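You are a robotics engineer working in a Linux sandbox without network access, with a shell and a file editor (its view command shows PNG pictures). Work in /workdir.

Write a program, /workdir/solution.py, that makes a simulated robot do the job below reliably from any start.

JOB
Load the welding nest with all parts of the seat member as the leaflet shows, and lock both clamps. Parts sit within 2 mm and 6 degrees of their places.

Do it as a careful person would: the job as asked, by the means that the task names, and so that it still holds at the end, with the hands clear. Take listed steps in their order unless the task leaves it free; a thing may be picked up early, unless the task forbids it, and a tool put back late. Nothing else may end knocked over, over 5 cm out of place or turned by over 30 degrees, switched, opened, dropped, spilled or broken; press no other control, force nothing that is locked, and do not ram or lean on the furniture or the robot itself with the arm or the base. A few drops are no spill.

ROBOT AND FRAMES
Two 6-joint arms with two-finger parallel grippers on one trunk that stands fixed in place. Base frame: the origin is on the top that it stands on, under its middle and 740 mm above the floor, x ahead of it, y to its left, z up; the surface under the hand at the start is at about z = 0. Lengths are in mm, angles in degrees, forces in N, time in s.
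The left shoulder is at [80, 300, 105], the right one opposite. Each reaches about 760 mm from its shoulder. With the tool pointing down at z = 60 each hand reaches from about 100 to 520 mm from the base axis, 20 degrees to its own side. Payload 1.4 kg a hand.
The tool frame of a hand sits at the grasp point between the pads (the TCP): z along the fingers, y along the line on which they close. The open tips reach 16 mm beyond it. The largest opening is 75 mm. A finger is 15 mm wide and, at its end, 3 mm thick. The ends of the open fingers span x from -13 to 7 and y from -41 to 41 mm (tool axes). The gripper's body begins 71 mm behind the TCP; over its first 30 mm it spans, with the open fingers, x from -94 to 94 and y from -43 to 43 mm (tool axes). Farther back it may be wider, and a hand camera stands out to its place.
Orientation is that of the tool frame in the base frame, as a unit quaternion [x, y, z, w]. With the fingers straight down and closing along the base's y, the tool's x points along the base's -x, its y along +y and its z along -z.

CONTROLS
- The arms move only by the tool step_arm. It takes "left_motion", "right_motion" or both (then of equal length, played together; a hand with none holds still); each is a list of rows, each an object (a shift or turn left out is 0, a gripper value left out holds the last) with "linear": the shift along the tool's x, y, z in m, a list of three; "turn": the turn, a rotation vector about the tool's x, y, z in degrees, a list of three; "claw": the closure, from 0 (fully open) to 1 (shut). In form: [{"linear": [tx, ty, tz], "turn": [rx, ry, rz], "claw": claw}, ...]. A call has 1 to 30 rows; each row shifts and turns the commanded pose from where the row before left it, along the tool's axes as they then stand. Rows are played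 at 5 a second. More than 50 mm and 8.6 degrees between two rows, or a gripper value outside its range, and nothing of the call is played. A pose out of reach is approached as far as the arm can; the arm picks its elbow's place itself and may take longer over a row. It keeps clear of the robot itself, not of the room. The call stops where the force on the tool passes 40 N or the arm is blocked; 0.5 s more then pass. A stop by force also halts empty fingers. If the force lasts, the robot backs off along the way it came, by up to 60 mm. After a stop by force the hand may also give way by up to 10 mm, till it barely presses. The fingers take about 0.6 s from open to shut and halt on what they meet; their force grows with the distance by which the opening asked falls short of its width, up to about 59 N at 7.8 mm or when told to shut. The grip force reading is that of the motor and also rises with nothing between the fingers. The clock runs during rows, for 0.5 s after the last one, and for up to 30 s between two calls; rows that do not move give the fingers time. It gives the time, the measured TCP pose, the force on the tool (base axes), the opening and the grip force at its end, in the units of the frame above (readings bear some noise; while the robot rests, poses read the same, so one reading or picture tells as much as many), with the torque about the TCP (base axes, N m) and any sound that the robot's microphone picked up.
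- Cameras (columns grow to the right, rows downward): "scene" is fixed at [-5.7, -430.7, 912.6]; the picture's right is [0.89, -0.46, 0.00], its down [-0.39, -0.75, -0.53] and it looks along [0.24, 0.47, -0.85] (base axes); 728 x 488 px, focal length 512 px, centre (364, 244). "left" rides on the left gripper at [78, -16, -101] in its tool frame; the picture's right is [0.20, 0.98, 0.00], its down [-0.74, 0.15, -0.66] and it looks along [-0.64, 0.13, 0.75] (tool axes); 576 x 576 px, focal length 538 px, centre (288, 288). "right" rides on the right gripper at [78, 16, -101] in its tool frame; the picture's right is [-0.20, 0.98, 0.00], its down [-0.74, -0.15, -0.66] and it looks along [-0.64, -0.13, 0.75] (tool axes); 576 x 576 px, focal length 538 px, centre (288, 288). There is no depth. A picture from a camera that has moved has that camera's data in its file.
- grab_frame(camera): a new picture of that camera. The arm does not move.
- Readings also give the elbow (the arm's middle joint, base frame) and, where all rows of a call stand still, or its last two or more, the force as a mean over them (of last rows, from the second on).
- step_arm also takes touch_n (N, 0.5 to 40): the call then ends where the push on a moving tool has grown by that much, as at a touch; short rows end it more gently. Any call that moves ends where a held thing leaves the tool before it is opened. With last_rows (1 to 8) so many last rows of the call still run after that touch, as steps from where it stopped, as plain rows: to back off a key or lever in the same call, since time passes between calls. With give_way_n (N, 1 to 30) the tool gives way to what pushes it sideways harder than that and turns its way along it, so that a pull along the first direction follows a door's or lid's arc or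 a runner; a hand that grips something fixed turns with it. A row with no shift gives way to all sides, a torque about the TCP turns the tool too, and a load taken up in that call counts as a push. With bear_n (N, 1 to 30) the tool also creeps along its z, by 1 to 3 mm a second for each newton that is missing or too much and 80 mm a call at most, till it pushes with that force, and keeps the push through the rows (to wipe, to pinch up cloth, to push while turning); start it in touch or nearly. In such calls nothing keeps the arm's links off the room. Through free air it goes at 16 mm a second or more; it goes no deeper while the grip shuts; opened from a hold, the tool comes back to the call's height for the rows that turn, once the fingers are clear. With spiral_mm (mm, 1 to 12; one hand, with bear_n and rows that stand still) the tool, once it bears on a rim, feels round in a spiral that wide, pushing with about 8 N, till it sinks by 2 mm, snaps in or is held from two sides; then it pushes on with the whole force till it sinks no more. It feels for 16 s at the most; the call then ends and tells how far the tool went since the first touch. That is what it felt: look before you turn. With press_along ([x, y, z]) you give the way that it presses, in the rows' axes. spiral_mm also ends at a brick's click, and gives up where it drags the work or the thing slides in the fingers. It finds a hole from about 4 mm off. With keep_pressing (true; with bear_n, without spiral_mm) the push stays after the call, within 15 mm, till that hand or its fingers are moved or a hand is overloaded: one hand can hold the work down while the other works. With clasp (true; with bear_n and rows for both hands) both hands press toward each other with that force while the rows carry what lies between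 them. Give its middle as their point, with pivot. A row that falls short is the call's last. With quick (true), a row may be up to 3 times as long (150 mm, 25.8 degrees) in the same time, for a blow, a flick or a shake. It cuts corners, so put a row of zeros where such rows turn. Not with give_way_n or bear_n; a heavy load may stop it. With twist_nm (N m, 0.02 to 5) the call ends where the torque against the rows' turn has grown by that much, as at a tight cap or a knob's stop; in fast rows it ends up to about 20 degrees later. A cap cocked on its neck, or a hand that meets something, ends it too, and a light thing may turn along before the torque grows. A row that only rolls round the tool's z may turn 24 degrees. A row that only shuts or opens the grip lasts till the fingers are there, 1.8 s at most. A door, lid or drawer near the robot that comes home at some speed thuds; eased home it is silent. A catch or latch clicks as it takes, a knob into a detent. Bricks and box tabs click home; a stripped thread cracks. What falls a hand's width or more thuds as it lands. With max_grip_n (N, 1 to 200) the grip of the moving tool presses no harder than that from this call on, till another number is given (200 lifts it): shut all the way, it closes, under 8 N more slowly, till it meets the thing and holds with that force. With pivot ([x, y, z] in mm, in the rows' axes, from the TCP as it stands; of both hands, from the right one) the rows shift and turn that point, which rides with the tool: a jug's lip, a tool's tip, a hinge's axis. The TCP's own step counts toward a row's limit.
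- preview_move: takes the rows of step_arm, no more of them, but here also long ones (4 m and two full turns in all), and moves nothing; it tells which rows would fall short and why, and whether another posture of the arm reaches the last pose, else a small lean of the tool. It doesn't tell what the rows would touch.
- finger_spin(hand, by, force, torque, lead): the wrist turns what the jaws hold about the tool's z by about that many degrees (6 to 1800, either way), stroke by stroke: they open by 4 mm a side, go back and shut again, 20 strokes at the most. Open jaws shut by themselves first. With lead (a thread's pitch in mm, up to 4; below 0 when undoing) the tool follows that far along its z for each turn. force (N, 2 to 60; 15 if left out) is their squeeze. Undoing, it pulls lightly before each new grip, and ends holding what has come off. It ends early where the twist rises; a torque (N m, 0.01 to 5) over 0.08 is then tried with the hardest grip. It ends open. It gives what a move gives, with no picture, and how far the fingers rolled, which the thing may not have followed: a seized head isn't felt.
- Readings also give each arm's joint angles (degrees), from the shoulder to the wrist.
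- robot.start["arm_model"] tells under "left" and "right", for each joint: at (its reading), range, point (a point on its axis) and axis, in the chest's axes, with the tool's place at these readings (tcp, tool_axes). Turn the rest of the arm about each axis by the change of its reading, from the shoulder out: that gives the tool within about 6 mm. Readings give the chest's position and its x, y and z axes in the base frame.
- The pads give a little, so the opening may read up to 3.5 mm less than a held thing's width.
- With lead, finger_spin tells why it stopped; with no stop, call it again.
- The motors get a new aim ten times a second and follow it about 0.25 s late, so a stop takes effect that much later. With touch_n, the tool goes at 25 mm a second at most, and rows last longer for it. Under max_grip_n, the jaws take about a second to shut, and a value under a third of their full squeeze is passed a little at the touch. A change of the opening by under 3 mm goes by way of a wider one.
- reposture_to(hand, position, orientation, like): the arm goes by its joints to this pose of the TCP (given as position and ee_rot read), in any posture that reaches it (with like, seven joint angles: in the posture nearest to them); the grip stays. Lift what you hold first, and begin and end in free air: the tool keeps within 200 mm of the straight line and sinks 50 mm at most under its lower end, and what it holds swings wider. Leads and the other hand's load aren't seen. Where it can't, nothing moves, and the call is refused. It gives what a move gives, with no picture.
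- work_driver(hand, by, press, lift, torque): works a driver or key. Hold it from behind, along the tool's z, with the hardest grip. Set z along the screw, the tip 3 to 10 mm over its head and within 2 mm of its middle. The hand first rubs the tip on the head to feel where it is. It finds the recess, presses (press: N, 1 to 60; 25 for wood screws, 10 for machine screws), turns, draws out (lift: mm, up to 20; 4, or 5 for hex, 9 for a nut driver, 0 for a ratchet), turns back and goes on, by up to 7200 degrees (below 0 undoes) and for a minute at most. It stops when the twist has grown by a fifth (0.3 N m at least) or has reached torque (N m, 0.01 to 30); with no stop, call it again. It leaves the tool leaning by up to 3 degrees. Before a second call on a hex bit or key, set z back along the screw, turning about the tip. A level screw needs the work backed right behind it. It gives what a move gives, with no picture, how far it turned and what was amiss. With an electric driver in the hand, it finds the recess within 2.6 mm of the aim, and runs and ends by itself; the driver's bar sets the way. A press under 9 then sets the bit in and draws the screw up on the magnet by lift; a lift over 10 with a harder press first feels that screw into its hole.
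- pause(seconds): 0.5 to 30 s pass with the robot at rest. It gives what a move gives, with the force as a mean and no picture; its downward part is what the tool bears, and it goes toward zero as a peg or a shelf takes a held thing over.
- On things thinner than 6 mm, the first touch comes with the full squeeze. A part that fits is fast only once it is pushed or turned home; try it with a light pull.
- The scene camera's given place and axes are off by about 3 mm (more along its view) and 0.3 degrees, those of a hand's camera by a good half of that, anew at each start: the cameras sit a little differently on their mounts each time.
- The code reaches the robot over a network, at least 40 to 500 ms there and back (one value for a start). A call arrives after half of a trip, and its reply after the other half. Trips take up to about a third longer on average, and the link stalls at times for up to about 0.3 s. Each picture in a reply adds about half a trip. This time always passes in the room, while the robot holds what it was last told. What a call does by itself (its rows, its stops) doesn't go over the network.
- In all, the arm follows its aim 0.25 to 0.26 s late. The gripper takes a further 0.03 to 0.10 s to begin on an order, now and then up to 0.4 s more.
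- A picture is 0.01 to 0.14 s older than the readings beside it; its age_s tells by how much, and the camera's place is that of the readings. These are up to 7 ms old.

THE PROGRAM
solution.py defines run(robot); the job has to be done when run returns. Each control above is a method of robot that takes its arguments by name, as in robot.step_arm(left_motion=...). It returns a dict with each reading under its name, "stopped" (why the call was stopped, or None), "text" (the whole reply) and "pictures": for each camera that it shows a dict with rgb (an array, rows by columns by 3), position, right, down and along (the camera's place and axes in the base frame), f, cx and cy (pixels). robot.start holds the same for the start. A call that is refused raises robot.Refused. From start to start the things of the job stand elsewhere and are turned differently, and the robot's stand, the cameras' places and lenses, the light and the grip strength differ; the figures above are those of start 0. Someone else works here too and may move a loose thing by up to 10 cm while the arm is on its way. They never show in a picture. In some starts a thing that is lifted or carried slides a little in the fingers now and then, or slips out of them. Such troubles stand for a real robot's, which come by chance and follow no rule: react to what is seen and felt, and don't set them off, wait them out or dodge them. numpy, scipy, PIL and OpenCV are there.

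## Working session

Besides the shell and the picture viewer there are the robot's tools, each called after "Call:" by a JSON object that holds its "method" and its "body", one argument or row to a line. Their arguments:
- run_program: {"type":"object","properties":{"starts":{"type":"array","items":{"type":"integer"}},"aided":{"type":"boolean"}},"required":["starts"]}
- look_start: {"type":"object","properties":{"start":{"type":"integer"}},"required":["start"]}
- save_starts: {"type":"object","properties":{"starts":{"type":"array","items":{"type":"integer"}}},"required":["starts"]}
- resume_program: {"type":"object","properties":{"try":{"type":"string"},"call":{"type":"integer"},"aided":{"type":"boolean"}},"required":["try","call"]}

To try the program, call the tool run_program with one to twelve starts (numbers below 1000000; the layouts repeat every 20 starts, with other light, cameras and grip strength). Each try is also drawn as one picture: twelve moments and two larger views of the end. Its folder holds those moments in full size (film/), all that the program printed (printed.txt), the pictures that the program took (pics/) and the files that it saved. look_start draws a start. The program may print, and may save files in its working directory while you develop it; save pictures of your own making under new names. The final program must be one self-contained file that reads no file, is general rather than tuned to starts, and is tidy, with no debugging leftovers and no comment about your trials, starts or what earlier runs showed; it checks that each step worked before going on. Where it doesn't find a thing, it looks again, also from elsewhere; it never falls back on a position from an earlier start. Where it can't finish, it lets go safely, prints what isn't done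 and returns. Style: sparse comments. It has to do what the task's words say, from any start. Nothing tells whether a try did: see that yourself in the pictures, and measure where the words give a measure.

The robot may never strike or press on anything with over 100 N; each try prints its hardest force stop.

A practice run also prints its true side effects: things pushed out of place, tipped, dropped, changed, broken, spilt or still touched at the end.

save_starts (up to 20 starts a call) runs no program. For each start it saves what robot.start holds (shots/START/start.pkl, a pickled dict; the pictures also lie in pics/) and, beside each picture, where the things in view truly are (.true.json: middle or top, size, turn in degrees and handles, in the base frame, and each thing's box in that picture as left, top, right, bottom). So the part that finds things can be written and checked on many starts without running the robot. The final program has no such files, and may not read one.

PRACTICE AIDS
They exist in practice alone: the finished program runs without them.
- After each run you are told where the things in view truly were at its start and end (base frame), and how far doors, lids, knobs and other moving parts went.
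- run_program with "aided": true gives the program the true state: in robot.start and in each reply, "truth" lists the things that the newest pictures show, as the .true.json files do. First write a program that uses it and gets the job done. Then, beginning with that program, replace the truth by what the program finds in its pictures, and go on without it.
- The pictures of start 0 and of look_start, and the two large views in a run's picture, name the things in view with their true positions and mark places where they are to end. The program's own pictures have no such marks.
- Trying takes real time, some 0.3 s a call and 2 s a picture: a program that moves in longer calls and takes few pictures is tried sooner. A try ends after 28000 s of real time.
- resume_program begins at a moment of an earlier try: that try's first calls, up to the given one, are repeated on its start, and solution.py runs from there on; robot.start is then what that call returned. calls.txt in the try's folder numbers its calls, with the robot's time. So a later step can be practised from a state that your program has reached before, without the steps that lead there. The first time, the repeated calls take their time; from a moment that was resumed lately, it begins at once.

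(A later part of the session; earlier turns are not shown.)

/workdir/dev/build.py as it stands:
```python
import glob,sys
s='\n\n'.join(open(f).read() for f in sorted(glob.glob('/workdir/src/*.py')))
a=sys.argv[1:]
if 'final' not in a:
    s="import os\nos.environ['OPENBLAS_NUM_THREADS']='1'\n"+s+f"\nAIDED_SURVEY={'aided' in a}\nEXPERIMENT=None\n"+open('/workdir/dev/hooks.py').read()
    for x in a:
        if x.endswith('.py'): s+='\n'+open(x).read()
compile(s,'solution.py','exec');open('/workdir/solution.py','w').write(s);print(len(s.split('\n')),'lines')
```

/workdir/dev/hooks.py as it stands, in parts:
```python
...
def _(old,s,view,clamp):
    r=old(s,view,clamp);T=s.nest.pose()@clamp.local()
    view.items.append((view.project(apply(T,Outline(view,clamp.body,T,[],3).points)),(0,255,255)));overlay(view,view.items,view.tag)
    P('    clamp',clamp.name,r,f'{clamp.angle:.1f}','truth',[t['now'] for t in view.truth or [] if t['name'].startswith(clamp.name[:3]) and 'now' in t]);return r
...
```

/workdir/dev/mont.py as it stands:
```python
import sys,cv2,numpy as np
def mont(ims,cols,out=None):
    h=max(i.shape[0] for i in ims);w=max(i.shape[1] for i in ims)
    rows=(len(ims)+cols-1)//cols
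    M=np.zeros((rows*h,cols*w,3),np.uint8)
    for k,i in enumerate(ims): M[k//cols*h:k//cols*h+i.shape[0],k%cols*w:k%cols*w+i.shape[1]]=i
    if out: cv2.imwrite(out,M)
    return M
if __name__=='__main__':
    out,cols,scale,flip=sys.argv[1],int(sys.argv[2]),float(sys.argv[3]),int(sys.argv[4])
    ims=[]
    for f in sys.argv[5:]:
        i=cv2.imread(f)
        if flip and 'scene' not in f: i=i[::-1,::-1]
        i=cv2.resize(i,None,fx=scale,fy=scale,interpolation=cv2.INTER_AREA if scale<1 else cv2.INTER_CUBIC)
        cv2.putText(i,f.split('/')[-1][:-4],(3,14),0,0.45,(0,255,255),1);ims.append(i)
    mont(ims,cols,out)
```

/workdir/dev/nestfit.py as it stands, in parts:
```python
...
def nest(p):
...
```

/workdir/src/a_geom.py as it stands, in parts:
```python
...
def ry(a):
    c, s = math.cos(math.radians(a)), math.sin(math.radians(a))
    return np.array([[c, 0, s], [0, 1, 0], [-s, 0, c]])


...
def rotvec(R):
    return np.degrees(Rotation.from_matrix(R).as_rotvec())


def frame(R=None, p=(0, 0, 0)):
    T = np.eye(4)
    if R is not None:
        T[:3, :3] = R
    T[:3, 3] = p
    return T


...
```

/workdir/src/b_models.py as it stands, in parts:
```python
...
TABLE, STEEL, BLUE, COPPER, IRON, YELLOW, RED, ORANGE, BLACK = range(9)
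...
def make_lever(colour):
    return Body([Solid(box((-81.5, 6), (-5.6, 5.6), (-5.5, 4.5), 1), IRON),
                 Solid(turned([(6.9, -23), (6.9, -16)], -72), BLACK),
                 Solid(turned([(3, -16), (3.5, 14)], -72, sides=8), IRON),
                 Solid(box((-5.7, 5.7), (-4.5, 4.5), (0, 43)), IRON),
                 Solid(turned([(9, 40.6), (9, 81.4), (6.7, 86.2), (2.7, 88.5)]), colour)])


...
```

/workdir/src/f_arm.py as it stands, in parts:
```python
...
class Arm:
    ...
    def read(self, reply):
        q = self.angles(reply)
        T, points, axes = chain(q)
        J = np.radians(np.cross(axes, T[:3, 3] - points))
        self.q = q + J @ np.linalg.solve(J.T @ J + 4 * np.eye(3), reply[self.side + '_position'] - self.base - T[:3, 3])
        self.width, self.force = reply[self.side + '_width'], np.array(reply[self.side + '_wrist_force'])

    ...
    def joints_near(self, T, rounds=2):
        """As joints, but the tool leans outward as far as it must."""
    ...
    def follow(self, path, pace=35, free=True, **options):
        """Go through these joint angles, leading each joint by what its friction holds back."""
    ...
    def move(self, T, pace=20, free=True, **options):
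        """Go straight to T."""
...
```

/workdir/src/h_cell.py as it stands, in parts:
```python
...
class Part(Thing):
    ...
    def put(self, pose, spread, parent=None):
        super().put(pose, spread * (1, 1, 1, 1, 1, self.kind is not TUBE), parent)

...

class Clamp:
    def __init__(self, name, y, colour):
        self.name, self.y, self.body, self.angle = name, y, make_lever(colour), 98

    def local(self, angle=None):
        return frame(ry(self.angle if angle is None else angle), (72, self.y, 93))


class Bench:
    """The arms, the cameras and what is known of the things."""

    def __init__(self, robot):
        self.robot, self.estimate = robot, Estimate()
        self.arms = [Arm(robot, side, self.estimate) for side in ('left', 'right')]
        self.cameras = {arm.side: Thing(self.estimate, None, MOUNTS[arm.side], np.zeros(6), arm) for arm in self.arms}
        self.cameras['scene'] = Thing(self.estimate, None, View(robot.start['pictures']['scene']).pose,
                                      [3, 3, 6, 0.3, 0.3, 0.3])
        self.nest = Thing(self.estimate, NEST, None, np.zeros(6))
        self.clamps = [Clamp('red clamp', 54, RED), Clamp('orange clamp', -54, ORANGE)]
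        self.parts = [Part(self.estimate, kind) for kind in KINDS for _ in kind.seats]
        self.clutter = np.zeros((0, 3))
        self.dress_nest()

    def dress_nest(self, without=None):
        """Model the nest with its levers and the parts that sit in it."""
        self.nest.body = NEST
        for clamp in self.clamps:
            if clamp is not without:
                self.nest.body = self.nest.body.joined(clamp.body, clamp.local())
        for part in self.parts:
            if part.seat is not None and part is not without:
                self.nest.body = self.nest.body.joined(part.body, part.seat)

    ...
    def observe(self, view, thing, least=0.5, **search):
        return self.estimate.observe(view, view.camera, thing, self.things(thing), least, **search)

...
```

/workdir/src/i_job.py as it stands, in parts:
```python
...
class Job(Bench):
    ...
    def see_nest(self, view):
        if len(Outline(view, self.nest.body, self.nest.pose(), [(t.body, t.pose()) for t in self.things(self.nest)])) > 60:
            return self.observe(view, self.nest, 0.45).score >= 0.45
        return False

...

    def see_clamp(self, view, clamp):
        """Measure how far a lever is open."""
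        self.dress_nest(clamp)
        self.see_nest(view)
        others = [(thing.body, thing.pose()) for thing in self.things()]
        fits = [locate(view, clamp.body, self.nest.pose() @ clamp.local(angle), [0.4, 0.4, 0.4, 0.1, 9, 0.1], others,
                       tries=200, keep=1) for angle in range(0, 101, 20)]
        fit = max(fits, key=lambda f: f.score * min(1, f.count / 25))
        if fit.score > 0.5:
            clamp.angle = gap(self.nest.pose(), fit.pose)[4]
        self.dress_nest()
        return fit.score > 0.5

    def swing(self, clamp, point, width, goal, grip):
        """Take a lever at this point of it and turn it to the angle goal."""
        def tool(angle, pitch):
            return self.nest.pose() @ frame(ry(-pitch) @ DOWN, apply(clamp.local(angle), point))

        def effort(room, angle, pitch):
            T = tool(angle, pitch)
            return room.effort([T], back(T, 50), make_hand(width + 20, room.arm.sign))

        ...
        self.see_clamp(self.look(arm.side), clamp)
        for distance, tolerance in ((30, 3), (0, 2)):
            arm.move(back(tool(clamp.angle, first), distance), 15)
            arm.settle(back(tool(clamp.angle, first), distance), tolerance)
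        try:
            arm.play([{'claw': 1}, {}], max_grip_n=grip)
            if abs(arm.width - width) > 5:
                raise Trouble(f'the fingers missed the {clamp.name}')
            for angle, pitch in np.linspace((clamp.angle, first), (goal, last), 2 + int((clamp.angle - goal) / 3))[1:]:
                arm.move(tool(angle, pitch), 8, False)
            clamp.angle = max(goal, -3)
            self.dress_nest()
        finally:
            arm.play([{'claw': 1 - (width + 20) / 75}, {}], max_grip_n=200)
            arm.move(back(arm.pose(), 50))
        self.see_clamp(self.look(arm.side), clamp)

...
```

```bash
cd /workdir; cut -c1-170 runs/011_start1/log.txt | head -90
```

```text
[10 t16 c1]     see nest 0.64 n397 d [ 2.4 -5.7 -0.9 -0.4 -0.1 -0.3] 
[10 t16 c1] LOCK red clamp
[12 t23 c2]       at [377.8 101.6 215.2] err [-0.1 -1.2 -1.2] [ 0.   0.3 -1.2] F [-5.5  3.2 -5.2] w 31.4
[13 t23 c2]     clamp red clamp False 98.0 truth [98.0]
[14 t24 c2]       at [384.3 104.8 194. ] err [-1.3  3.6 -3.4] [0.8 0.5 0.6] F [ 1.5 -1.8  3.5] w 31.4
[15 t25 c2]     settle 1.2/3 in 1
[16 t26 c2]       at [396.8 104.1 171.6] err [-1.9  1.1  1. ] [-0.1 -0.   0.1] F [ 0.8 -1.   3. ] w 31.4
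[17 t27 c2]     settle 1.4/2 in 1
[19 t31 c2]       at [399.8 106.6 170.5] err [4.1 2.2 0.2] [ 0.7 -0.4 -0. ] F [ 6.5 -3.2  3.6] w 12.9
[20 t32 c2]       at [397.  106.5 170.7] err [ 6.3  3.3 -0.2] [ 0.8 -1.1  0.2] F [ 6.2 -2.6  3.4] w 12.6
[21 t33 c2]       at [395.4 106.2 170.5] err [ 8.6  3.1 -0.5] [ 0.3 -0.9  0.1] F [ 6.  -2.9  3.2] w 12.9
[22 t34 c2]       at [393.5 106.5 170.8] err [10.7  3.3  0. ] [ 0.5 -1.4  0.3] F [ 6.8 -1.6  1.8] w 12.6
[23 t35 c2]       at [387.5 106.1 171.4] err [8.7 3.  0.9] [ 0.4 -1.2  0.2] F [ 6.6 -2.2  2.5] w 12.9
[24 t36 c2]       at [383.6 106.2 171.2] err [8.7 3.  1.3] [ 0.5 -1.1  0. ] F [ 6.8 -3.   3.5] w 12.6
[25 t37 c2]       at [381.5 106.3 171.2] err [10.5  3.1  2.1] [ 0.4 -1.5  0.1] F [ 6.5 -2.5  3.8] w 12.6
[26 t38 c2]       at [376.  106.6 170.9] err [8.8 3.4 2.7] [ 0.9 -1.6  0.4] F [ 6.3 -2.7  2.6] w 12.6
[27 t39 c2]       at [372.2 106.5 170.4] err [8.8 3.3 3.3] [ 0.7 -1.5  0.2] F [ 6.9 -1.9  3.2] w 12.6
[28 t40 c2]       at [369.4 106.3 169.6] err [9.8 3.1 3.9] [ 0.5 -1.8  0.2] F [ 6.2 -1.7  3.5] w 12.6
[29 t41 c2]       at [364.4 106.4 168.9] err [8.5 3.1 4.7] [ 0.7 -1.5  0.1] F [ 6.7 -1.4  3. ] w 12.6
[30 t42 c2]       at [361.5 106.5 167.8] err [9.1 3.3 5.3] [ 0.2 -1.8  0.1] F [ 6.  -1.3  2.6] w 12.6
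[31 t43 c2]       at [355.6 106.9 165.8] err [6.7 3.6 5.2] [ 0.5 -1.5  0.3] F [ 6.2 -1.9  2.6] w 12.6
[32 t44 c2]       at [353.4 106.7 164.9] err [7.9 3.4 6.4] [ 0.3 -1.6  0.2] F [ 5.7 -1.   3.6] w 12.6
[33 t45 c2]       at [350.5 107.1 163.6] err [8.3 3.8 7.3] [ 0.3 -2.1  0.2] F [ 5.2 -1.2  2.7] w 12.6
[34 t46 c2]       at [346.5 106.8 161.6] err [7.4 3.5 7.7] [ 0.3 -2.   0.4] F [ 4.5 -1.3  4. ] w 12.6
[35 t47 c2]       at [343.9 106.9 160. ] err [7.9 3.6 8.7] [ 0.3 -1.8  0.5] F [ 4.6 -1.3  3.6] w 12.6
[36 t48 c2]       at [341.1 107.  158. ] err [7.9 3.7 9.4] [ 0.5 -2.2  0.6] F [ 4.2 -2.7  4.5] w 12.6
[37 t50 c2]       at [338.5 107.1 156. ] err [ 8.1  3.7 10.2] [ 0.2 -2.3  0.5] F [4.4 0.1 5.5] w 12.6
[38 t51 c2]       at [335.3 107.  153.7] err [ 7.5  3.6 10.9] [ 0.3 -2.3  0.6] F [ 4.  -1.2  5. ] w 12.6
[39 t52 c2]       at [332.1 107.1 150.8] err [ 6.8  3.7 11.1] [ 0.2 -2.4  0.3] F [ 3.1 -1.5  5.6] w 12.6
[40 t53 c2]       at [327.7 106.9 146.2] err [4.7 3.5 9.8] [ 1.  -1.5 -0. ] F [-2.3  0.7  8.2] w 12.6
[41 t54 c2]       at [325.3 107.4 143.4] err [ 4.4  4.  10.4] [ 0.1 -1.7 -0.1] F [ 1.4 -0.6  5.5] w 12.9
[42 t55 c2]       at [323.1 107.6 141. ] err [ 4.1  4.2 11. ] [ 1.1 -1.8  0.5] F [-2.   1.3  8.8] w 12.6
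[44 t59 c2]       at [286.2 107.7 172.4] err [1.8 0.4 0.5] [-0.2 -0.3  0.1] F [ 1.3  0.7 -3.4] w 31.4
[45 t59 c2]     see nest 0.57 n193 d [ 3.7 13.5 -0.9  3.3 -0.1 -0.1] 
[45 t59 c3]     clamp red clamp True 33.1 truth [34.0]
[47 t63 c3]       at [412.  102.3 203.5] err [ 2.1  2.2 -1.1] [ 0.3 -0.8  0.5] F [-6.7  3.3 -6. ] w 38.5
[48 t63 c3]     clamp red clamp True 32.0 truth [34.0]
[49 t64 c3]       at [415.4 100.8 184.7] err [-1.7 -1.  -1.9] [-0.   0.5 -0.5] F [-0.4  0.1  1.9] w 38.5
[49 t64 c3]     settle 2.8/3 in 0
[50 t66 c3]       at [430.  102.1 159.1] err [ 0.   0.7 -0. ] [-0.1  0.2 -0.2] F [ 0.  -1.2  2.8] w 38.5
[50 t66 c3]     settle 0.7/2 in 0
[52 t68 c3]       at [430.1 100.  160.3] err [ 2.6 -3.  -0.3] [-0.7  0.1 -0.5] F [ 7.7 -3.   4.6] w 18.1
[53 t69 c3]       at [427.9  99.9 161.3] err [ 4.9 -1.5 -1.7] [-0.4 -0.1 -0.2] F [ 7.3 -2.3  4. ] w 18.5
[54 t70 c3]       at [425.3 100.1 162.8] err [ 5.9 -1.3 -1.9] [-0.4 -0.6 -0.2] F [ 7.2 -3.4  3.3] w 18.1
[55 t71 c3]       at [423.1 100.2 163.7] err [ 7.4 -1.2 -2.5] [-0.4 -0.4 -0.2] F [ 8.2 -2.1  2.2] w 18.1
[56 t72 c3]       at [420.6 100.3 165. ] err [ 8.7 -1.1 -2.4] [-0.3 -0.8 -0.2] F [ 6.4 -2.3  0.8] w 18.1
[57 t73 c3]       at [417.5 100.3 166.1] err [ 9.4 -1.1 -2.5] [-0.2 -1.  -0.1] F [ 7.3 -2.2  1.2] w 18.1
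[58 t74 c3]       at [413.2 100.6 167.6] err [ 9.1 -0.8 -1.8] [ 0.1 -1.   0.1] F [ 8.5 -3.   1. ] w 18.5
[59 t75 c3]       at [409.5 100.4 168.7] err [ 9.2 -1.1 -1.5] [ 0.3 -1.1  0.3] F [ 7.9 -2.8  0.7] w 18.5
[60 t76 c3]       at [403.9 100.9 170.6] err [ 7.7 -0.6 -0.1] [ 0.2 -1.2  0.4] F [ 5.5 -3.   1. ] w 18.5
[61 t77 c3]       at [395.  101.3 171.9] err [ 2.7 -0.2  0.9] [ 0.3 -0.7  0.1] F [ 3.6 -3.5  2.2] w 18.5
[62 t78 c3]       at [384.3 102.4 172.5] err [-4.   0.9  1.4] [ 0.4  0.5 -0.5] F [ 0.9 -3.1  3.9] w 18.5
[63 t79 c3]   REPLY None ['heard: click']
[63 t79 c3]       at [381.7 101.4 172.7] err [-2.6 -0.1  1.8] [ 0.3  0.8 -0.6] F [ 3.  -1.7  4.3] w 18.1
[64 t80 c3]       at [380.8 101.4 172.2] err [ 0.5 -0.1  1.6] [ 0.2  0.3 -0.3] F [ 4.2 -2.9  4.2] w 18.1
[65 t82 c3]       at [380.5 101.6 172. ] err [4.2 0.  2. ] [ 0.1 -0.3  0. ] F [ 5.9 -4.   2.6] w 18.1
[66 t82 c3]       at [380.5 101.7 171.8] err [8.1 0.2 2.5] [-0.1 -0.9  0.6] F [ 6.6 -3.4  2.1] w 18.1
[68 t85 c3]       at [344.1 100.3 208.4] err [ 0.6 -0.9  4.1] [-0.5 -0.5 -0.2] F [ 0.   1.4 -3.7] w 38.5
[69 t85 c4]     clamp red clamp True -4.9 truth [-3.0]
[69 t85 c4] LOCK orange clamp
[70 t91 c4]       at [ 18.2 567.3 283.3] err [-0.4 -2.1  2. ] [0.3 0.2 0.6] F [ 0.6 -1.3 -4.7] w 38.5
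[72 t98 c4]       at [377.9  -6.9 215.8] err [-0.8 -0.3 -0.7] [-0.1  0.3  0.3] F [-5.2 -5.5 -5.7] w 30.3
[73 t98 c4]     clamp orange clamp True 98.3 truth [98.0]
[74 t100 c4]       at [386.8  -3.9 200.4] err [1.1 0.8 2.8] [ 0.3 -1.   0.1] F [-4.5 -4.9 -5.6] w 30.3
[75 t101 c4]     settle 1.6/3 in 1
[76 t102 c4]       at [397.8  -7.4 160.5] err [-1.3 -0.4 -9.2] [-1.3  1.4  0.2] F [6.7 8.  3.8] w 30.3
[79 t105 c4]     settle 1.1/2 in 3
[81 t108 c4]       at [399.3  -4.4 172.3] err [3.4 2.5 1.6] [ 1.3 -0.6 -0.5] F [6.5 7.2 5.5] w 12.2
[82 t109 c4]       at [397.6  -4.4 172.6] err [6.  2.1 1.6] [ 1.2 -0.7 -0.6] F [6.4 6.8 4.5] w 11.8
[83 t110 c4]       at [394.9  -4.4 172.6] err [7.3 2.1 1.6] [ 1.2 -1.4 -0.8] F [6.4 7.3 4.5] w 11.8
[84 t111 c4]       at [392.7  -4.7 172.9] err [9.  1.8 2. ] [ 0.9 -2.  -1.2] F [7.4 6.9 2.4] w 11.8
[85 t112 c4]       at [390.7  -4.7 172.8] err [11.1  1.7  2.3] [ 1.2 -1.7 -0.9] F [7.6 6.5 2.9] w 11.8
[86 t113 c4]       at [386.5  -5.  172.9] err [10.8  1.6  3. ] [ 1.1 -2.6 -1.3] F [8.  7.5 3.7] w 11.8
[87 t115 c4]       at [381.   -4.2 172.3] err [8.5 1.8 2.8] [ 1.4 -1.6 -1. ] F [8.  6.9 3.4] w 12.2
[88 t116 c4]       at [374.3  -5.2 171.4] err [7.1 1.7 3.4] [ 1.1 -1.5 -1. ] F [6.5 7.  3.7] w 12.2
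[89 t117 c4]       at [371.4  -5.1 170.9] err [7.3 1.3 3.7] [ 0.9 -1.6 -0.9] F [6.2 8.3 4.3] w 12.2
[90 t118 c4]       at [367.9  -5.3 170. ] err [7.6 1.1 4.2] [ 1.1 -1.5 -1. ] F [6.  6.8 2.8] w 12.2
[91 t119 c4]       at [363.9  -5.1 169. ] err [7.2 1.3 4.7] [ 1.1 -1.7 -1.2] F [6.4 6.1 2.3] w 12.2
[92 t120 c4]       at [360.5  -5.1 167.6] err [7.4 1.3 5. ] [ 1.2 -1.5 -0.8] F [5.1 7.3 3.1] w 12.2
[93 t121 c4]       at [357.1  -5.3 166.4] err [7.6 1.1 5.7] [ 1.2 -1.8 -1. ] F [5.2 7.8 3.1] w 12.2
[94 t122 c4]       at [353.4  -5.4 164.5] err [7.2 1.  5.9] [ 1.5 -1.5 -1.3] F [6.5 6.6 3. ] w 12.2
[95 t123 c4]       at [351.3  -5.4 163.5] err [8.4 0.9 7.1] [ 1.6 -1.7 -1. ] F [5.2 5.9 3.4] w 12.2
[96 t124 c4]       at [347.5  -5.5 161.5] err [7.9 0.9 7.5] [ 1.1 -1.9 -0.9] F [6. 7. 3.] w 12.2
[97 t125 c4]       at [344.4  -5.5 159.5] err [7.8 0.9 8.1] [ 1.9 -1.7 -1.2] F [5.6 6.7 3.2] w 12.2
[98 t126 c4]       at [341.4  -5.7 157.5] err [7.7 0.6 8.8] [ 1.6 -2.  -0.9] F [5.3 6.6 2.7] w 12.2
[99 t127 c4]       at [338.   -5.8 154.6] err [7.1 0.6 8.8] [ 1.6 -1.8 -1.3] F [3.4 6.8 4.2] w 12.2
[100 t128 c4]       at [336.4  -5.5 153.5] err [ 8.1  0.9 10.7] [ 2.  -2.3 -1.1] F [2.9 5.3 4.2] w 12.2
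[101 t129 c4]       at [327.8  -5.8 143.4] err [1.9 0.6 3.7] [ 0.6 -0.7 -0.2] F [1.9 2.3 4.2] w 12.6
[102 t130 c4]       at [325.8  -6.2 139.7] err [2.3 0.2 3.3] [ 0.  -1.  -0.6] F [-0.6  4.5  7.2] w 12.2
[103 t131 c4]       at [324.4  -5.5 139.9] err [3.  0.8 6.8] [ 1.7 -0.9 -0.5] F [2.7 4.5 2.3] w 12.2
```

```bash
cd /workdir; grep -v "      at" runs/011_start1/log.txt | tail -22 | cut -c1-200; ls runs/011_start1/ov; python3 dev/mont.py tmp/m.jpg 4 0.7 0 runs/011_start1/ov/{013,045,048,069,073}.jpg $(ls runs/011_start1/ov/1*.jpg | head -3)
```

```text
[48 t63 c3]     clamp red clamp True 32.0 truth [34.0]
[49 t64 c3]     settle 2.8/3 in 0
[50 t66 c3]     settle 0.7/2 in 0
[63 t79 c3]   REPLY None ['heard: click']
[69 t85 c4]     clamp red clamp True -4.9 truth [-3.0]
[69 t85 c4] LOCK orange clamp
[73 t98 c4]     clamp orange clamp True 98.3 truth [98.0]
[75 t101 c4]     settle 1.6/3 in 1
[79 t105 c4]     settle 1.1/2 in 3
[107 t135 c5]     see nest 0.50 n143 d [-1.6  7.2  0.6  2.5  1.4 -1.1] 
[107 t135 c5]     clamp orange clamp True 31.4 truth [33.1]
[110 t139 c5]     clamp orange clamp True 32.7 truth [33.1]
[113 t142 c5]     settle 2.2/3 in 2
[115 t145 c5]     settle 1.4/2 in 1
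[126 t157 c5]   REPLY None ['heard: click']
[134 t165 c6]     clamp orange clamp True -5.8 truth [-3.0]
[136 t171 c6]     see nest 0.62 n340 d [-0.7  0.8  1.5 -0.1  0.2  0. ] 
[136 t171 c6]     clamp red clamp True -3.6 truth []
[136 t171 c6]     see nest 0.63 n353 d [ 0.  -0.  -0.4 -0.1 -0.1 -0.1] 
[136 t171 c6]     clamp orange clamp True -2.9 truth []
[136 t171 c6] left offsets [-0.2 -0.7  0.8 -1.4 -1.4 -1.6] flex [0.  1.  4.3 2.8 3.1 0. ] foot [-0.3  0.4 -1.2] tip [ 0.1  0.   0.2 -0.6 -0.  -0.1] leads [-0.4 -0.8 -1.4 -1.4 -1.4 -1.1  0.3  1.4  0.6 
[136 t171 c6] right offsets [ 0.9  0.4 -0.1  0.4 -1.9 -1.4] flex [0.  1.  4.  3.1 2.9 0. ] foot [-0.2  0.3  0.3] tip [-0.   0.  -0.1  0.8 -0.1 -0.1] leads [-0.5 -1.3 -1.4 -1.5 -1.2 -1.2  0.6  1.6  1.1
010.jpg
013.jpg
045.jpg
048.jpg
069.jpg
073.jpg
107.jpg
110.jpg
134.jpg
136.jpg
```

View /workdir/tmp/m.jpg

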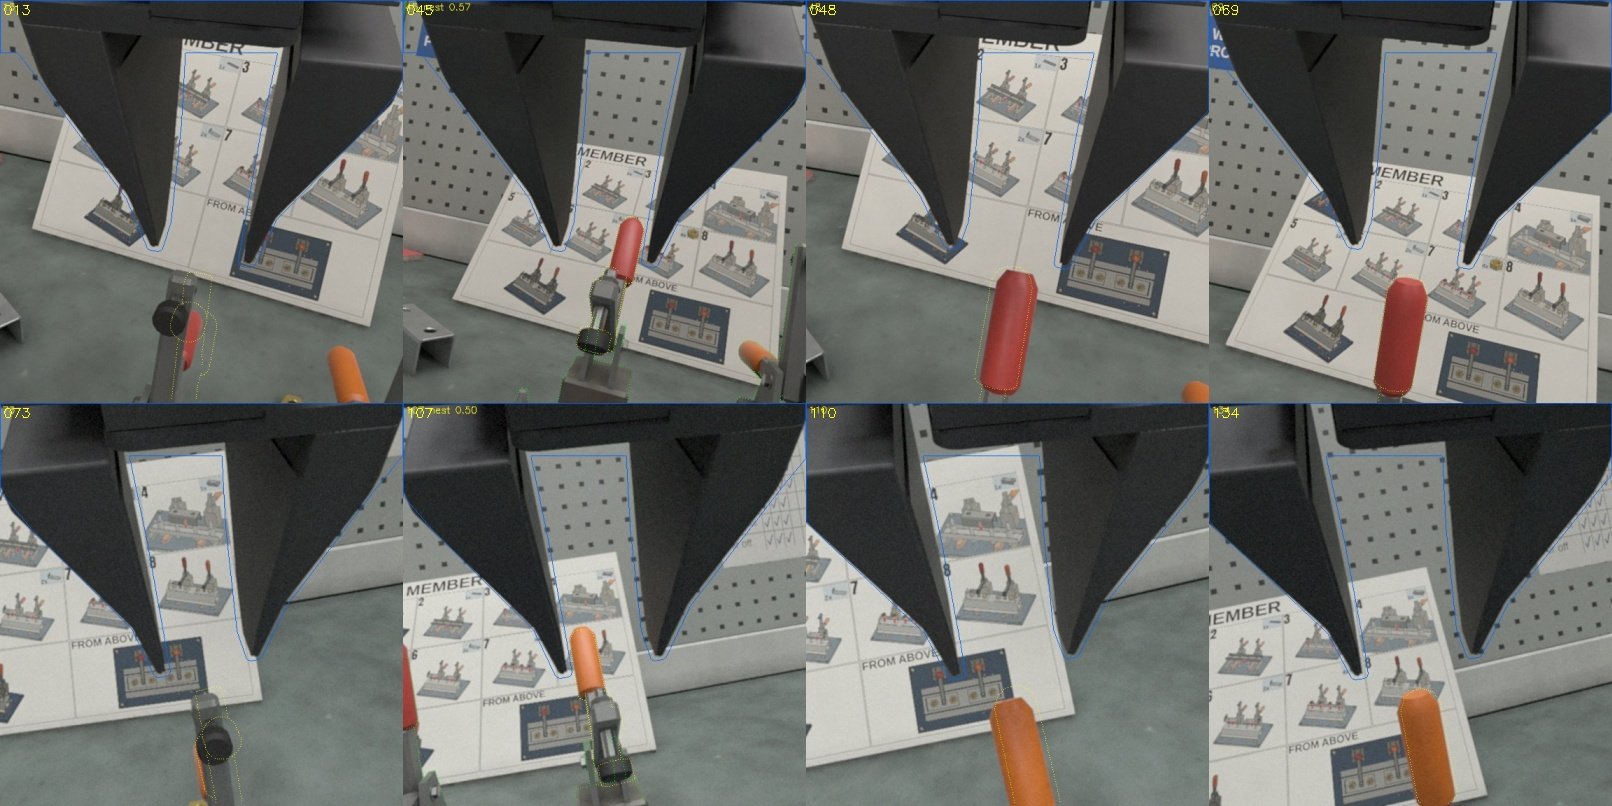

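```bash
cd /workdir; python3 - <<'E'
s=open('src/h_cell.py').read()
a=s.index('class Clamp:');b=s.index('class Bench:')
s=s[:a]+'''class Clamp(Thing):
    OPEN, SHUT = 98, -3

    def __init__(self, nest, name, y, colour):
        self.name, self.y, self.angle = name, y, self.OPEN
        super().__init__(nest.estimate, make_lever(colour), self.at(self.angle), np.zeros(6), nest)

    def at(self, angle):
        return frame(ry(angle), (72, self.y, 93))


'''+s[b:]
s=s.replace("Clamp('red clamp', 54, RED), Clamp('orange clamp', -54, ORANGE)","Clamp(self.nest, 'red clamp', 54, RED), Clamp(self.nest, 'orange clamp', -54, ORANGE)")
s=s.replace("clamp.local())","clamp.at(clamp.angle))")
open('src/h_cell.py','w').write(s)
s=open('src/i_job.py').read()
a=s.index('    def see_clamp');b=s.index('    def swing')
s=s[:a]+'''    def see_clamp(self, view, clamp):
        """Measure how far a lever is open."""
        self.dress_nest(clamp)
        self.see_nest(view)
        for angle in sorted([clamp.angle, *range(5, 100, 15)], key=lambda angle: abs(angle - clamp.angle)):
            clamp.put(clamp.at(angle), [0.3, 0.3, 0.3, 0.1, 6, 0.1], self.nest)
            seen = self.observe(view, clamp, 0.55).score >= 0.55
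            if seen:
                clamp.angle = float(np.clip(rotvec(clamp.local()[:3, :3])[1], Clamp.SHUT, Clamp.OPEN))
                break
        self.dress_nest()
        return seen

'''+s[b:]
s=s.replace("clamp.local(angle)","clamp.at(angle)")
s=s.replace('''            for angle, pitch in np.linspace((clamp.angle, first), (goal, last), 2 + int((clamp.angle - goal) / 3))[1:]:
                arm.move(tool(angle, pitch), 8, False)
''','''            arc = np.linspace((clamp.angle, first), (goal, last), 2 + int((clamp.angle - goal) / 3))[1:]
            arm.follow([arm.joints_near(tool(angle, pitch)) for angle, pitch in arc], 8, False)
''')
open('src/i_job.py','w').write(s)
s=open('dev/hooks.py').read()
s=s.replace("clamp.local()","clamp.at(clamp.angle)")
open('dev/hooks.py','w').write(s)
E
python3 dev/build.py aided
```

```text
1396 lines
```

Call:
{"method": "run_program", "body": {
  "starts": [0,1,2,3,4,5,6,7,8,10],
  "aided": true
}}

```text
start 0: the program ran to its end; ended at 70 s after 58 calls; force stops 1, the hardest at 52 N; side effects: none; picture: runs/012_start0/film.png
truly, at the start (base frame, mm): narrow channel middle [132.0, 75.0, 9.0], turned -68.0 degrees; short stiffener middle [441.0, 422.0, 16.0], turned -177.0 degrees; flanged pressing middle [260.0, 389.0, 18.0], turned -70.0 degrees; seat bracket middle [503.0, 207.0, 15.0], turned 16.0 degrees; seat bracket middle [230.0, -145.0, 15.0], turned 81.0 degrees; yellow weld nut middle [199.0, -319.0, 5.0], turned 26.0 degrees; yellow weld nut middle [306.0, -106.0, 5.0], turned 12.0 degrees; yellow weld nut middle [506.0, 52.0, 5.0], turned -76.0 degrees; yellow weld nut middle [60.0, -113.0, 5.0], turned 172.0 degrees; red nest clamp middle [417.0, 154.0, 106.0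], turned to 98.0 degrees (shut -3.0, open 98.0); orange nest clamp middle [417.0, 46.0, 106.0], turned to 98.0 degrees (shut -3.0, open 98.0); leaflet middle [696.0, 137.0, 133.0], turned -89.0 degrees
truly, at the end (base frame, mm): narrow channel middle [315.0, 100.0, 39.0], turned -90.0 degrees; short stiffener middle [441.0, 422.0, 16.0], turned -177.0 degrees; flanged pressing middle [260.0, 389.0, 18.0], turned -70.0 degrees; crush tube middle [466.0, -148.0, 16.0], turned 172.0 degrees; seat bracket middle [503.0, 207.0, 15.0], turned 16.0 degrees; crush tube middle [314.0, -233.0, 16.0], turned -23.0 degrees; seat bracket middle [230.0, -145.0, 15.0], turned 81.0 degrees; yellow weld nut middle [199.0, -319.0, 5.0], turned 26.0 degrees; yellow weld nut middle [306.0, -106.0, 5.0], turned 12.0 degrees; yellow weld nut middle [506.0, 52.0, 5.0], turned -76.0 degrees; red nest clamp middle [417.0, 154.0, 106.0], turned to 98.0 degrees (shut -3.0, open 98.0); orange nest clamp middle [417.0, 46.0, 106.0], turned to 98.0 degrees (shut -3.0, open 98.0); leaflet middle [696.0, 137.0, 133.0], turned -89.0 degrees
truly, parts that move: red nest clamp turns from -3 (shut) to 98 (open) degrees: 98 at the start, 98 to 98 on the way, 98 at the end; orange nest clamp turns from -3 (shut) to 98 (open) degrees: 98 at the start, 96.3 to 98 on the way, 98 at the end
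EXC 58 Trouble('stopped in row 4 (left hand): the force on the tool passed its limit at 52 N (the readings are from after the stop); the commanded pose is now the measured one')

start 1: the program ran to its end; ended at 119 s after 91 calls; force stops 0; side effects: none; picture: runs/012_start1/film.png
truly, at the start (base frame, mm): narrow channel middle [157.0, 126.0, 9.0], turned -106.0 degrees; short stiffener middle [487.0, 292.0, 16.0], turned 59.0 degrees; flanged pressing middle [339.0, 395.0, 18.0], turned -119.0 degrees; crush tube middle [330.0, -363.0, 16.0], turned -161.0 degrees; seat bracket middle [175.0, -139.0, 15.0], turned -16.0 degrees; crush tube middle [300.0, -158.0, 16.0], turned 85.0 degrees; seat bracket middle [184.0, -226.0, 15.0], turned 167.0 degrees; yellow weld nut middle [434.0, -174.0, 5.0], turned -119.0 degrees; yellow weld nut middle [442.0, -373.0, 5.0], turned 114.0 degrees; yellow weld nut middle [471.0, -307.0, 5.0], turned -153.0 degrees; red nest clamp middle [417.0, 104.0, 106.0], turned to 98.0 degrees (shut -3.0, open 98.0); orange nest clamp middle [417.0, -4.0, 106.0], turned to 98.0 degrees (shut -3.0, open 98.0); leaflet middle [720.0, 123.0, 133.0], turned -95.0 degrees
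truly, at the end (base frame, mm): narrow channel middle [315.0, 50.0, 39.0], turned -90.0 degrees; short stiffener middle [487.0, 292.0, 16.0], turned 59.0 degrees; flanged pressing middle [339.0, 395.0, 18.0], turned -119.0 degrees; crush tube middle [275.0, -333.0, 16.0], turned -160.0 degrees; seat bracket middle [175.0, -139.0, 15.0], turned -16.0 degrees; crush tube middle [315.0, -30.0, 48.0], turned 29.0 degrees; seat bracket middle [184.0, -226.0, 15.0], turned 167.0 degrees; yellow weld nut middle [434.0, -174.0, 5.0], turned -119.0 degrees; yellow weld nut middle [442.0, -373.0, 5.0], turned 114.0 degrees; yellow weld nut middle [471.0, -307.0, 5.0], turned -153.0 degrees; orange nest clamp middle [417.0, -4.0, 106.0], turned to 98.0 degrees (shut -3.0, open 98.0)
truly, parts that move: red nest clamp turns from -3 (shut) to 98 (open) degrees: 98 at the start, 98 to 98 on the way, 98 at the end; orange nest clamp turns from -3 (shut) to 98 (open) degrees: 98 at the start, 98 to 98 on the way, 98 at the end
EXC 91 Trouble('the crush tube is not where it was')

start 2: the program ran to its end; ended at 587 s after 462 calls; force stops 0; side effects: none; picture: runs/012_start2/film.png
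truly, at the start (base frame, mm): narrow channel middle [153.0, 464.0, 9.0], turned 166.0 degrees; short stiffener middle [501.0, 517.0, 16.0], turned -34.0 degrees; flanged pressing middle [360.0, 501.0, 18.0], turned -77.0 degrees; crush tube middle [514.0, -183.0, 16.0], turned -34.0 degrees; seat bracket middle [406.0, -63.0, 15.0], turned -77.0 degrees; crush tube middle [140.0, -173.0, 16.0], turned 111.0 degrees; seat bracket middle [177.0, -75.0, 15.0], turned 3.0 degrees; yellow weld nut middle [341.0, -48.0, 5.0], turned 106.0 degrees; yellow weld nut middle [257.0, -122.0, 5.0], turned 177.0 degrees; yellow weld nut middle [261.0, -173.0, 5.0], turned 128.0 degrees; yellow weld nut middle [167.0, 203.0, 5.0], turned 57.0 degrees; red nest clamp middle [417.0, 254.0, 107.0], turned to 97.6 degrees (shut -3.0, open 98.0); orange nest clamp middle [417.0, 146.0, 106.0], turned to 98.0 degrees (shut -3.0, open 98.0); leaflet middle [705.0, 294.0, 133.0], turned -91.0 degrees
truly, at the end (base frame, mm): narrow channel middle [315.0, 200.0, 39.0], turned 90.0 degrees; flanged pressing middle [315.0, 200.0, 48.0], turned -90.0 degrees; seat bracket middle [315.0, 142.0, 82.0], turned -90.0 degrees; seat bracket middle [315.0, 258.0, 82.0], turned 90.0 degrees; yellow weld nut middle [315.0, 120.0, 74.0], turned 60.0 degrees; yellow weld nut middle [315.0, 172.0, 74.0], turned -60.0 degrees; yellow weld nut middle [315.0, 228.0, 74.0], turned 120.0 degrees; yellow weld nut middle [315.0, 280.0, 74.0], turned 60.0 degrees
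truly, parts that move: red nest clamp turns from -3 (shut) to 98 (open) degrees: 97.6 at the start, -0.2 to 97.6 on the way, -0.2 at the end; orange nest clamp turns from -3 (shut) to 98 (open) degrees: 98 at the start, -0.2 to 98 on the way, -0.2 at the end

start 3: the program ran to its end; ended at 238 s after 165 calls; force stops 0; side effects: none; picture: runs/012_start3/film.png
truly, at the start (base frame, mm): narrow channel middle [119.0, 505.0, 9.0], turned 138.0 degrees; short stiffener middle [523.0, 389.0, 16.0], turned -62.0 degrees; flanged pressing middle [426.0, 583.0, 18.0], turned -88.0 degrees; crush tube middle [202.0, 234.0, 16.0], turned 44.0 degrees; seat bracket middle [214.0, -10.0, 15.0], turned 92.0 degrees; crush tube middle [449.0, 305.0, 16.0], turned 179.0 degrees; seat bracket middle [218.0, -126.0, 15.0], turned 75.0 degrees; yellow weld nut middle [558.0, 154.0, 5.0], turned -177.0 degrees; yellow weld nut middle [406.0, 57.0, 5.0], turned -39.0 degrees; orange nest clamp middle [417.0, 246.0, 106.0], turned to 98.0 degrees (shut -3.0, open 98.0); red nest clamp middle [417.0, 354.0, 106.0], turned to 98.0 degrees (shut -3.0, open 98.0); leaflet middle [688.0, 389.0, 133.0], turned -91.0 degrees
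truly, at the end (base frame, mm): narrow channel middle [315.0, 300.0, 39.0], turned -90.0 degrees; short stiffener middle [315.0, 300.0, 48.0], turned -90.0 degrees; flanged pressing middle [426.0, 583.0, 18.0], turned -88.0 degrees; seat bracket middle [214.0, -10.0, 15.0], turned 92.0 degrees; crush tube middle [315.0, 380.0, 48.0], turned -150.0 degrees; seat bracket middle [218.0, -126.0, 15.0], turned 75.0 degrees; yellow weld nut middle [558.0, 154.0, 5.0], turned -177.0 degrees; yellow weld nut middle [305.0, 16.0, 5.0], turned 4.0 degrees; yellow weld nut middle [464.0, -132.0, 5.0], turned -53.0 degrees; yellow weld nut middle [406.0, 57.0, 5.0], turned -39.0 degrees; leaflet middle [688.0, 389.0, 133.0], turned -91.0 degrees; orange nest clamp middle [417.0, 246.0, 106.0], turned to 98.0 degrees (shut -3.0, open 98.0); notebook middle [730.0, 850.0, 7.0], turned -98.0 degrees
truly, parts that move: orange nest clamp turns from -3 (shut) to 98 (open) degrees: 98 at the start, 98 to 98 on the way, 98 at the end; red nest clamp turns from -3 (shut) to 98 (open) degrees: 98 at the start, 98 to 98 on the way, 98 at the end
EXC 165 Trouble('the flanged pressing is not where it was')

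start 4: the program ran to its end; ended at 228 s after 203 calls; force stops 0; side effects: nest hat is still touched; picture: runs/012_start4/film.png
truly, at the start (base frame, mm): narrow channel middle [101.0, 558.0, 9.0], turned -118.0 degrees; short stiffener middle [502.0, 430.0, 16.0], turned 37.0 degrees; flanged pressing middle [354.0, 659.0, 18.0], turned -96.0 degrees; crush tube middle [415.0, 109.0, 16.0], turned 109.0 degrees; seat bracket middle [332.0, 19.0, 15.0], turned -68.0 degrees; crush tube middle [309.0, 110.0, 16.0], turned -50.0 degrees; seat bracket middle [56.0, 112.0, 15.0], turned -41.0 degrees; yellow weld nut middle [166.0, 266.0, 5.0], turned -58.0 degrees; yellow weld nut middle [168.0, 171.0, 5.0], turned -15.0 degrees; yellow weld nut middle [463.0, 261.0, 5.0], turned -64.0 degrees; yellow weld nut middle [431.0, -112.0, 5.0], turned -47.0 degrees; orange nest clamp middle [417.0, 246.0, 107.0], turned to 97.2 degrees (shut -3.0, open 98.0); red nest clamp middle [417.0, 354.0, 106.0], turned to 98.0 degrees (shut -3.0, open 98.0); leaflet middle [716.0, 309.0, 133.0], turned -90.0 degrees
truly, at the end (base frame, mm): narrow channel middle [315.0, 300.0, 39.0], turned -90.0 degrees; short stiffener middle [315.0, 301.0, 48.0], turned -90.0 degrees; flanged pressing middle [355.0, 645.0, 79.0], turned -95.0 degrees; crush tube middle [315.0, 380.0, 48.0], turned -166.0 degrees; seat bracket middle [332.0, 19.0, 15.0], turned -68.0 degrees; seat bracket middle [56.0, 112.0, 15.0], turned -41.0 degrees; yellow weld nut middle [166.0, 266.0, 5.0], turned -58.0 degrees; yellow weld nut middle [431.0, -112.0, 5.0], turned -47.0 degrees; orange nest clamp middle [417.0, 246.0, 107.0], turned to 97.2 degrees (shut -3.0, open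 98.0); notebook middle [730.0, 850.0, 7.0], turned -98.0 degrees
truly, parts that move: orange nest clamp turns from -3 (shut) to 98 (open) degrees: 97.2 at the start, 97.2 to 97.2 on the way, 97.2 at the end; red nest clamp turns from -3 (shut) to 98 (open) degrees: 98 at the start, 98 to 98 on the way, 98 at the end
EXC 203 Trouble('no free way')

start 5: the program ran to its end; ended at 258 s after 169 calls; force stops 0; side effects: nest hat is still touched; picture: runs/012_start5/film.png
truly, at the start (base frame, mm): narrow channel middle [66.0, 594.0, 9.0], turned 103.0 degrees; short stiffener middle [173.0, 544.0, 16.0], turned -59.0 degrees; flanged pressing middle [445.0, 565.0, 18.0], turned -105.0 degrees; crush tube middle [539.0, 293.0, 16.0], turned -169.0 degrees; seat bracket middle [174.0, 175.0, 15.0], turned -166.0 degrees; crush tube middle [437.0, 140.0, 16.0], turned 129.0 degrees; seat bracket middle [274.0, -78.0, 15.0], turned -43.0 degrees; yellow weld nut middle [382.0, 104.0, 5.0], turned -167.0 degrees; yellow weld nut middle [389.0, -3.0, 5.0], turned 125.0 degrees; yellow weld nut middle [499.0, 350.0, 5.0], turned 36.0 degrees; orange nest clamp middle [417.0, 246.0, 106.0], turned to 98.0 degrees (shut -3.0, open 98.0); red nest clamp middle [417.0, 354.0, 106.0], turned to 98.0 degrees (shut -3.0, open 98.0); leaflet middle [708.0, 313.0, 133.0], turned -85.0 degrees
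truly, at the end (base frame, mm): narrow channel middle [315.0, 300.0, 39.0], turned 90.0 degrees; short stiffener middle [315.0, 300.0, 48.0], turned 90.0 degrees; flanged pressing middle [315.0, 305.0, 135.0], turned 91.0 degrees; crush tube middle [315.0, 380.0, 48.0], turned -180.0 degrees; seat bracket middle [174.0, 175.0, 15.0], turned -166.0 degrees; crush tube middle [315.0, 220.0, 48.0], turned 135.0 degrees; seat bracket middle [274.0, -78.0, 15.0], turned -43.0 degrees; yellow weld nut middle [389.0, -3.0, 5.0], turned 125.0 degrees; yellow weld nut middle [248.0, 82.0, 5.0], turned -175.0 degrees; yellow weld nut middle [499.0, 350.0, 5.0], turned 36.0 degrees; red nest clamp middle [417.0, 354.0, 106.0], turned to 98.0 degrees (shut -3.0, open 98.0); orange nest clamp middle [417.0, 246.0, 106.0], turned to 98.0 degrees (shut -3.0, open 98.0); leaflet middle [708.0, 313.0, 133.0], turned -85.0 degrees
truly, parts that move: orange nest clamp turns from -3 (shut) to 98 (open) degrees: 98 at the start, 98 to 98 on the way, 98 at the end; red nest clamp turns from -3 (shut) to 98 (open) degrees: 98 at the start, 98 to 98 on the way, 98 at the end
EXC 169 Trouble('the flanged pressing is not seen in the fingers')

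start 6: the program ran to its end; ended at 98 s after 80 calls; force stops 0; side effects: nest channel is still touched; picture: runs/012_start6/film.png
truly, at the start (base frame, mm): narrow channel middle [168.0, 532.0, 9.0], turned -8.0 degrees; short stiffener middle [539.0, 410.0, 16.0], turned -74.0 degrees; flanged pressing middle [392.0, 519.0, 18.0], turned 66.0 degrees; crush tube middle [177.0, 242.0, 16.0], turned -97.0 degrees; seat bracket middle [220.0, -96.0, 15.0], turned -178.0 degrees; crush tube middle [444.0, 5.0, 16.0], turned 114.0 degrees; seat bracket middle [143.0, -187.0, 15.0], turned 73.0 degrees; yellow weld nut middle [216.0, 67.0, 5.0], turned -178.0 degrees; yellow weld nut middle [324.0, 19.0, 5.0], turned -92.0 degrees; red nest clamp middle [417.0, 254.0, 106.0], turned to 98.0 degrees (shut -3.0, open 98.0); orange nest clamp middle [417.0, 146.0, 106.0], turned to 98.0 degrees (shut -3.0, open 98.0)
truly, at the end (base frame, mm): narrow channel middle [315.0, 168.0, 98.0], turned -90.0 degrees; short stiffener middle [539.0, 410.0, 16.0], turned -74.0 degrees; flanged pressing middle [392.0, 519.0, 18.0], turned 66.0 degrees; crush tube middle [177.0, 242.0, 16.0], turned -97.0 degrees; seat bracket middle [220.0, -96.0, 15.0], turned -178.0 degrees; crush tube middle [444.0, 5.0, 16.0], turned 114.0 degrees; seat bracket middle [143.0, -187.0, 15.0], turned 73.0 degrees; yellow weld nut middle [216.0, 67.0, 5.0], turned -178.0 degrees; yellow weld nut middle [293.0, -184.0, 5.0], turned 2.0 degrees; yellow weld nut middle [324.0, 19.0, 5.0], turned -92.0 degrees; red nest clamp middle [417.0, 254.0, 106.0], turned to 98.0 degrees (shut -3.0, open 98.0); orange nest clamp middle [417.0, 146.0, 106.0], turned to 98.0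 degrees (shut -3.0, open 98.0); leaflet middle [686.0, 97.0, 133.0], turned -94.0 degrees
truly, parts that move: red nest clamp turns from -3 (shut) to 98 (open) degrees: 98 at the start, 98 to 98 on the way, 98 at the end; orange nest clamp turns from -3 (shut) to 98 (open) degrees: 98 at the start, 98 to 98 on the way, 98 at the end
EXC 80 Trouble('the narrow channel does not go onto the pins')

start 7: the program ran to its end; ended at 111 s after 65 calls; force stops 0; side effects: none; picture: runs/012_start7/film.png
truly, at the start (base frame, mm): narrow channel middle [177.0, 18.0, 9.0], turned -88.0 degrees; flanged pressing middle [358.0, 216.0, 18.0], turned 161.0 degrees; crush tube middle [455.0, -149.0, 16.0], turned 118.0 degrees; seat bracket middle [187.0, -199.0, 15.0], turned 69.0 degrees; crush tube middle [540.0, -225.0, 16.0], turned -79.0 degrees; seat bracket middle [354.0, -423.0, 15.0], turned -171.0 degrees; yellow weld nut middle [512.0, -383.0, 5.0], turned 39.0 degrees; yellow weld nut middle [84.0, -596.0, 5.0], turned 6.0 degrees; yellow weld nut middle [258.0, -373.0, 5.0], turned 68.0 degrees; yellow weld nut middle [212.0, -411.0, 5.0], turned -115.0 degrees; orange nest clamp middle [417.0, -254.0, 106.0], turned to 98.0 degrees (shut -3.0, open 98.0); red nest clamp middle [417.0, -146.0, 106.0], turned to 98.0 degrees (shut -3.0, open 98.0); notebook middle [730.0, 350.0, 7.0], turned -98.0 degrees; leaflet middle [700.0, -252.0, 133.0], turned -86.0 degrees
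truly, at the end (base frame, mm): narrow channel middle [315.0, -200.0, 39.0], turned -90.0 degrees; short stiffener middle [455.0, 85.0, 16.0], turned -4.0 degrees; flanged pressing middle [358.0, 216.0, 18.0], turned 161.0 degrees; crush tube middle [455.0, -149.0, 16.0], turned 118.0 degrees; seat bracket middle [187.0, -199.0, 15.0], turned 69.0 degrees; crush tube middle [540.0, -225.0, 16.0], turned -79.0 degrees; seat bracket middle [354.0, -423.0, 15.0], turned -171.0 degrees; yellow weld nut middle [512.0, -383.0, 5.0], turned 39.0 degrees; yellow weld nut middle [84.0, -596.0, 5.0], turned 6.0 degrees; yellow weld nut middle [258.0, -373.0, 5.0], turned 68.0 degrees; yellow weld nut middle [212.0, -411.0, 5.0], turned -115.0 degrees; red nest clamp middle [417.0, -146.0, 106.0], turned to 98.0 degrees (shut -3.0, open 98.0); orange nest clamp middle [417.0, -254.0, 106.0], turned to 98.0 degrees (shut -3.0, open 98.0); leaflet middle [700.0, -252.0, 133.0], turned -86.0 degrees
truly, parts that move: orange nest clamp turns from -3 (shut) to 98 (open) degrees: 98 at the start, 98 to 98 on the way, 98 at the end; red nest clamp turns from -3 (shut) to 98 (open) degrees: 98 at the start, 98 to 98 on the way, 98 at the end
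EXC 65 Trouble('the crush tube is not where it was')

start 8: the program ran to its end; ended at 20 s after 13 calls; force stops 0; side effects: none; picture: runs/012_start8/film.png
truly, at the start (base frame, mm): narrow channel middle [129.0, 553.0, 9.0], turned 56.0 degrees; short stiffener middle [503.0, 535.0, 16.0], turned -96.0 degrees; flanged pressing middle [361.0, 573.0, 18.0], turned 92.0 degrees; crush tube middle [457.0, 258.0, 16.0], turned 82.0 degrees; seat bracket middle [512.0, 368.0, 15.0], turned -90.0 degrees; crush tube middle [431.0, 86.0, 16.0], turned 142.0 degrees; seat bracket middle [278.0, -141.0, 15.0], turned -29.0 degrees; yellow weld nut middle [331.0, 149.0, 5.0], turned -2.0 degrees; yellow weld nut middle [327.0, 73.0, 5.0], turned 129.0 degrees; yellow weld nut middle [495.0, 125.0, 5.0], turned -178.0 degrees; yellow weld nut middle [374.0, 24.0, 5.0], turned -175.0 degrees; red nest clamp middle [417.0, 354.0, 106.0], turned to 98.0 degrees (shut -3.0, open 98.0); orange nest clamp middle [417.0, 246.0, 107.0], turned to 97.0 degrees (shut -3.0, open 98.0)
truly, at the end (base frame, mm): narrow channel middle [90.0, 592.0, 9.0], turned 52.0 degrees; short stiffener middle [503.0, 535.0, 16.0], turned -96.0 degrees; flanged pressing middle [361.0, 573.0, 18.0], turned 92.0 degrees; crush tube middle [457.0, 258.0, 16.0], turned 82.0 degrees; seat bracket middle [512.0, 368.0, 15.0], turned -90.0 degrees; crush tube middle [431.0, 86.0, 16.0], turned 142.0 degrees; yellow weld nut middle [331.0, 149.0, 5.0], turned -2.0 degrees; yellow weld nut middle [327.0, 73.0, 5.0], turned 129.0 degrees; yellow weld nut middle [495.0, 125.0, 5.0], turned -178.0 degrees; yellow weld nut middle [374.0, 24.0, 5.0], turned -175.0 degrees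; red nest clamp middle [417.0, 354.0, 106.0], turned to 98.0 degrees (shut -3.0, open 98.0); orange nest clamp middle [417.0, 246.0, 107.0], turned to 97.0 degrees (shut -3.0, open 98.0); long copper arm middle [185.0, -878.0, 20.0], turned -90.0 degrees
truly, parts that move: red nest clamp turns from -3 (shut) to 98 (open) degrees: 98 at the start, 98 to 98 on the way, 98 at the end; orange nest clamp turns from -3 (shut) to 98 (open) degrees: 97 at the start, 97 to 97 on the way, 97 at the end
EXC 13 Trouble('the narrow channel is not where it was')

start 10: the program ran to its end; ended at 266 s after 178 calls; force stops 0; side effects: nest hat is still touched; picture: runs/012_start10/film.png
truly, at the start (base frame, mm): narrow channel middle [106.0, 94.0, 9.0], turned -85.0 degrees; short stiffener middle [132.0, -128.0, 16.0], turned 131.0 degrees; flanged pressing middle [370.0, 95.0, 18.0], turned -92.0 degrees; crush tube middle [416.0, -517.0, 16.0], turned -10.0 degrees; seat bracket middle [264.0, -421.0, 15.0], turned -99.0 degrees; crush tube middle [343.0, -397.0, 16.0], turned 44.0 degrees; seat bracket middle [128.0, -439.0, 15.0], turned 104.0 degrees; yellow weld nut middle [383.0, -478.0, 5.0], turned 1.0 degrees; yellow weld nut middle [472.0, -524.0, 5.0], turned -157.0 degrees; yellow weld nut middle [368.0, -612.0, 5.0], turned -166.0 degrees; yellow weld nut middle [361.0, -529.0, 5.0], turned -17.0 degrees; notebook middle [730.0, 350.0, 7.0], turned -98.0 degrees; orange nest clamp middle [417.0, -254.0, 106.0], turned to 98.0 degrees (shut -3.0, open 98.0); red nest clamp middle [417.0, -146.0, 106.0], turned to 98.0 degrees (shut -3.0, open 98.0)
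truly, at the end (base frame, mm): narrow channel middle [315.0, -200.0, 39.0], turned -90.0 degrees; short stiffener middle [315.0, -200.0, 48.0], turned 90.0 degrees; flanged pressing middle [370.0, 78.0, 79.0], turned -92.0 degrees; crush tube middle [315.0, -120.0, 48.0], turned 45.0 degrees; crush tube middle [315.0, -280.0, 48.0], turned 30.0 degrees; seat bracket middle [128.0, -439.0, 15.0], turned 104.0 degrees; yellow weld nut middle [368.0, -612.0, 5.0], turned -166.0 degrees; red nest clamp middle [417.0, -146.0, 106.0], turned to 98.0 degrees (shut -3.0, open 98.0); leaflet middle [577.0, -146.0, 133.0], turned -102.0 degrees
truly, parts that move: orange nest clamp turns from -3 (shut) to 98 (open) degrees: 98 at the start, 98 to 98 on the way, 98 at the end; red nest clamp turns from -3 (shut) to 98 (open) degrees: 98 at the start, 98 to 98 on the way, 98 at the end
EXC 178 Trouble('the flanged pressing is not seen in the fingers')
```

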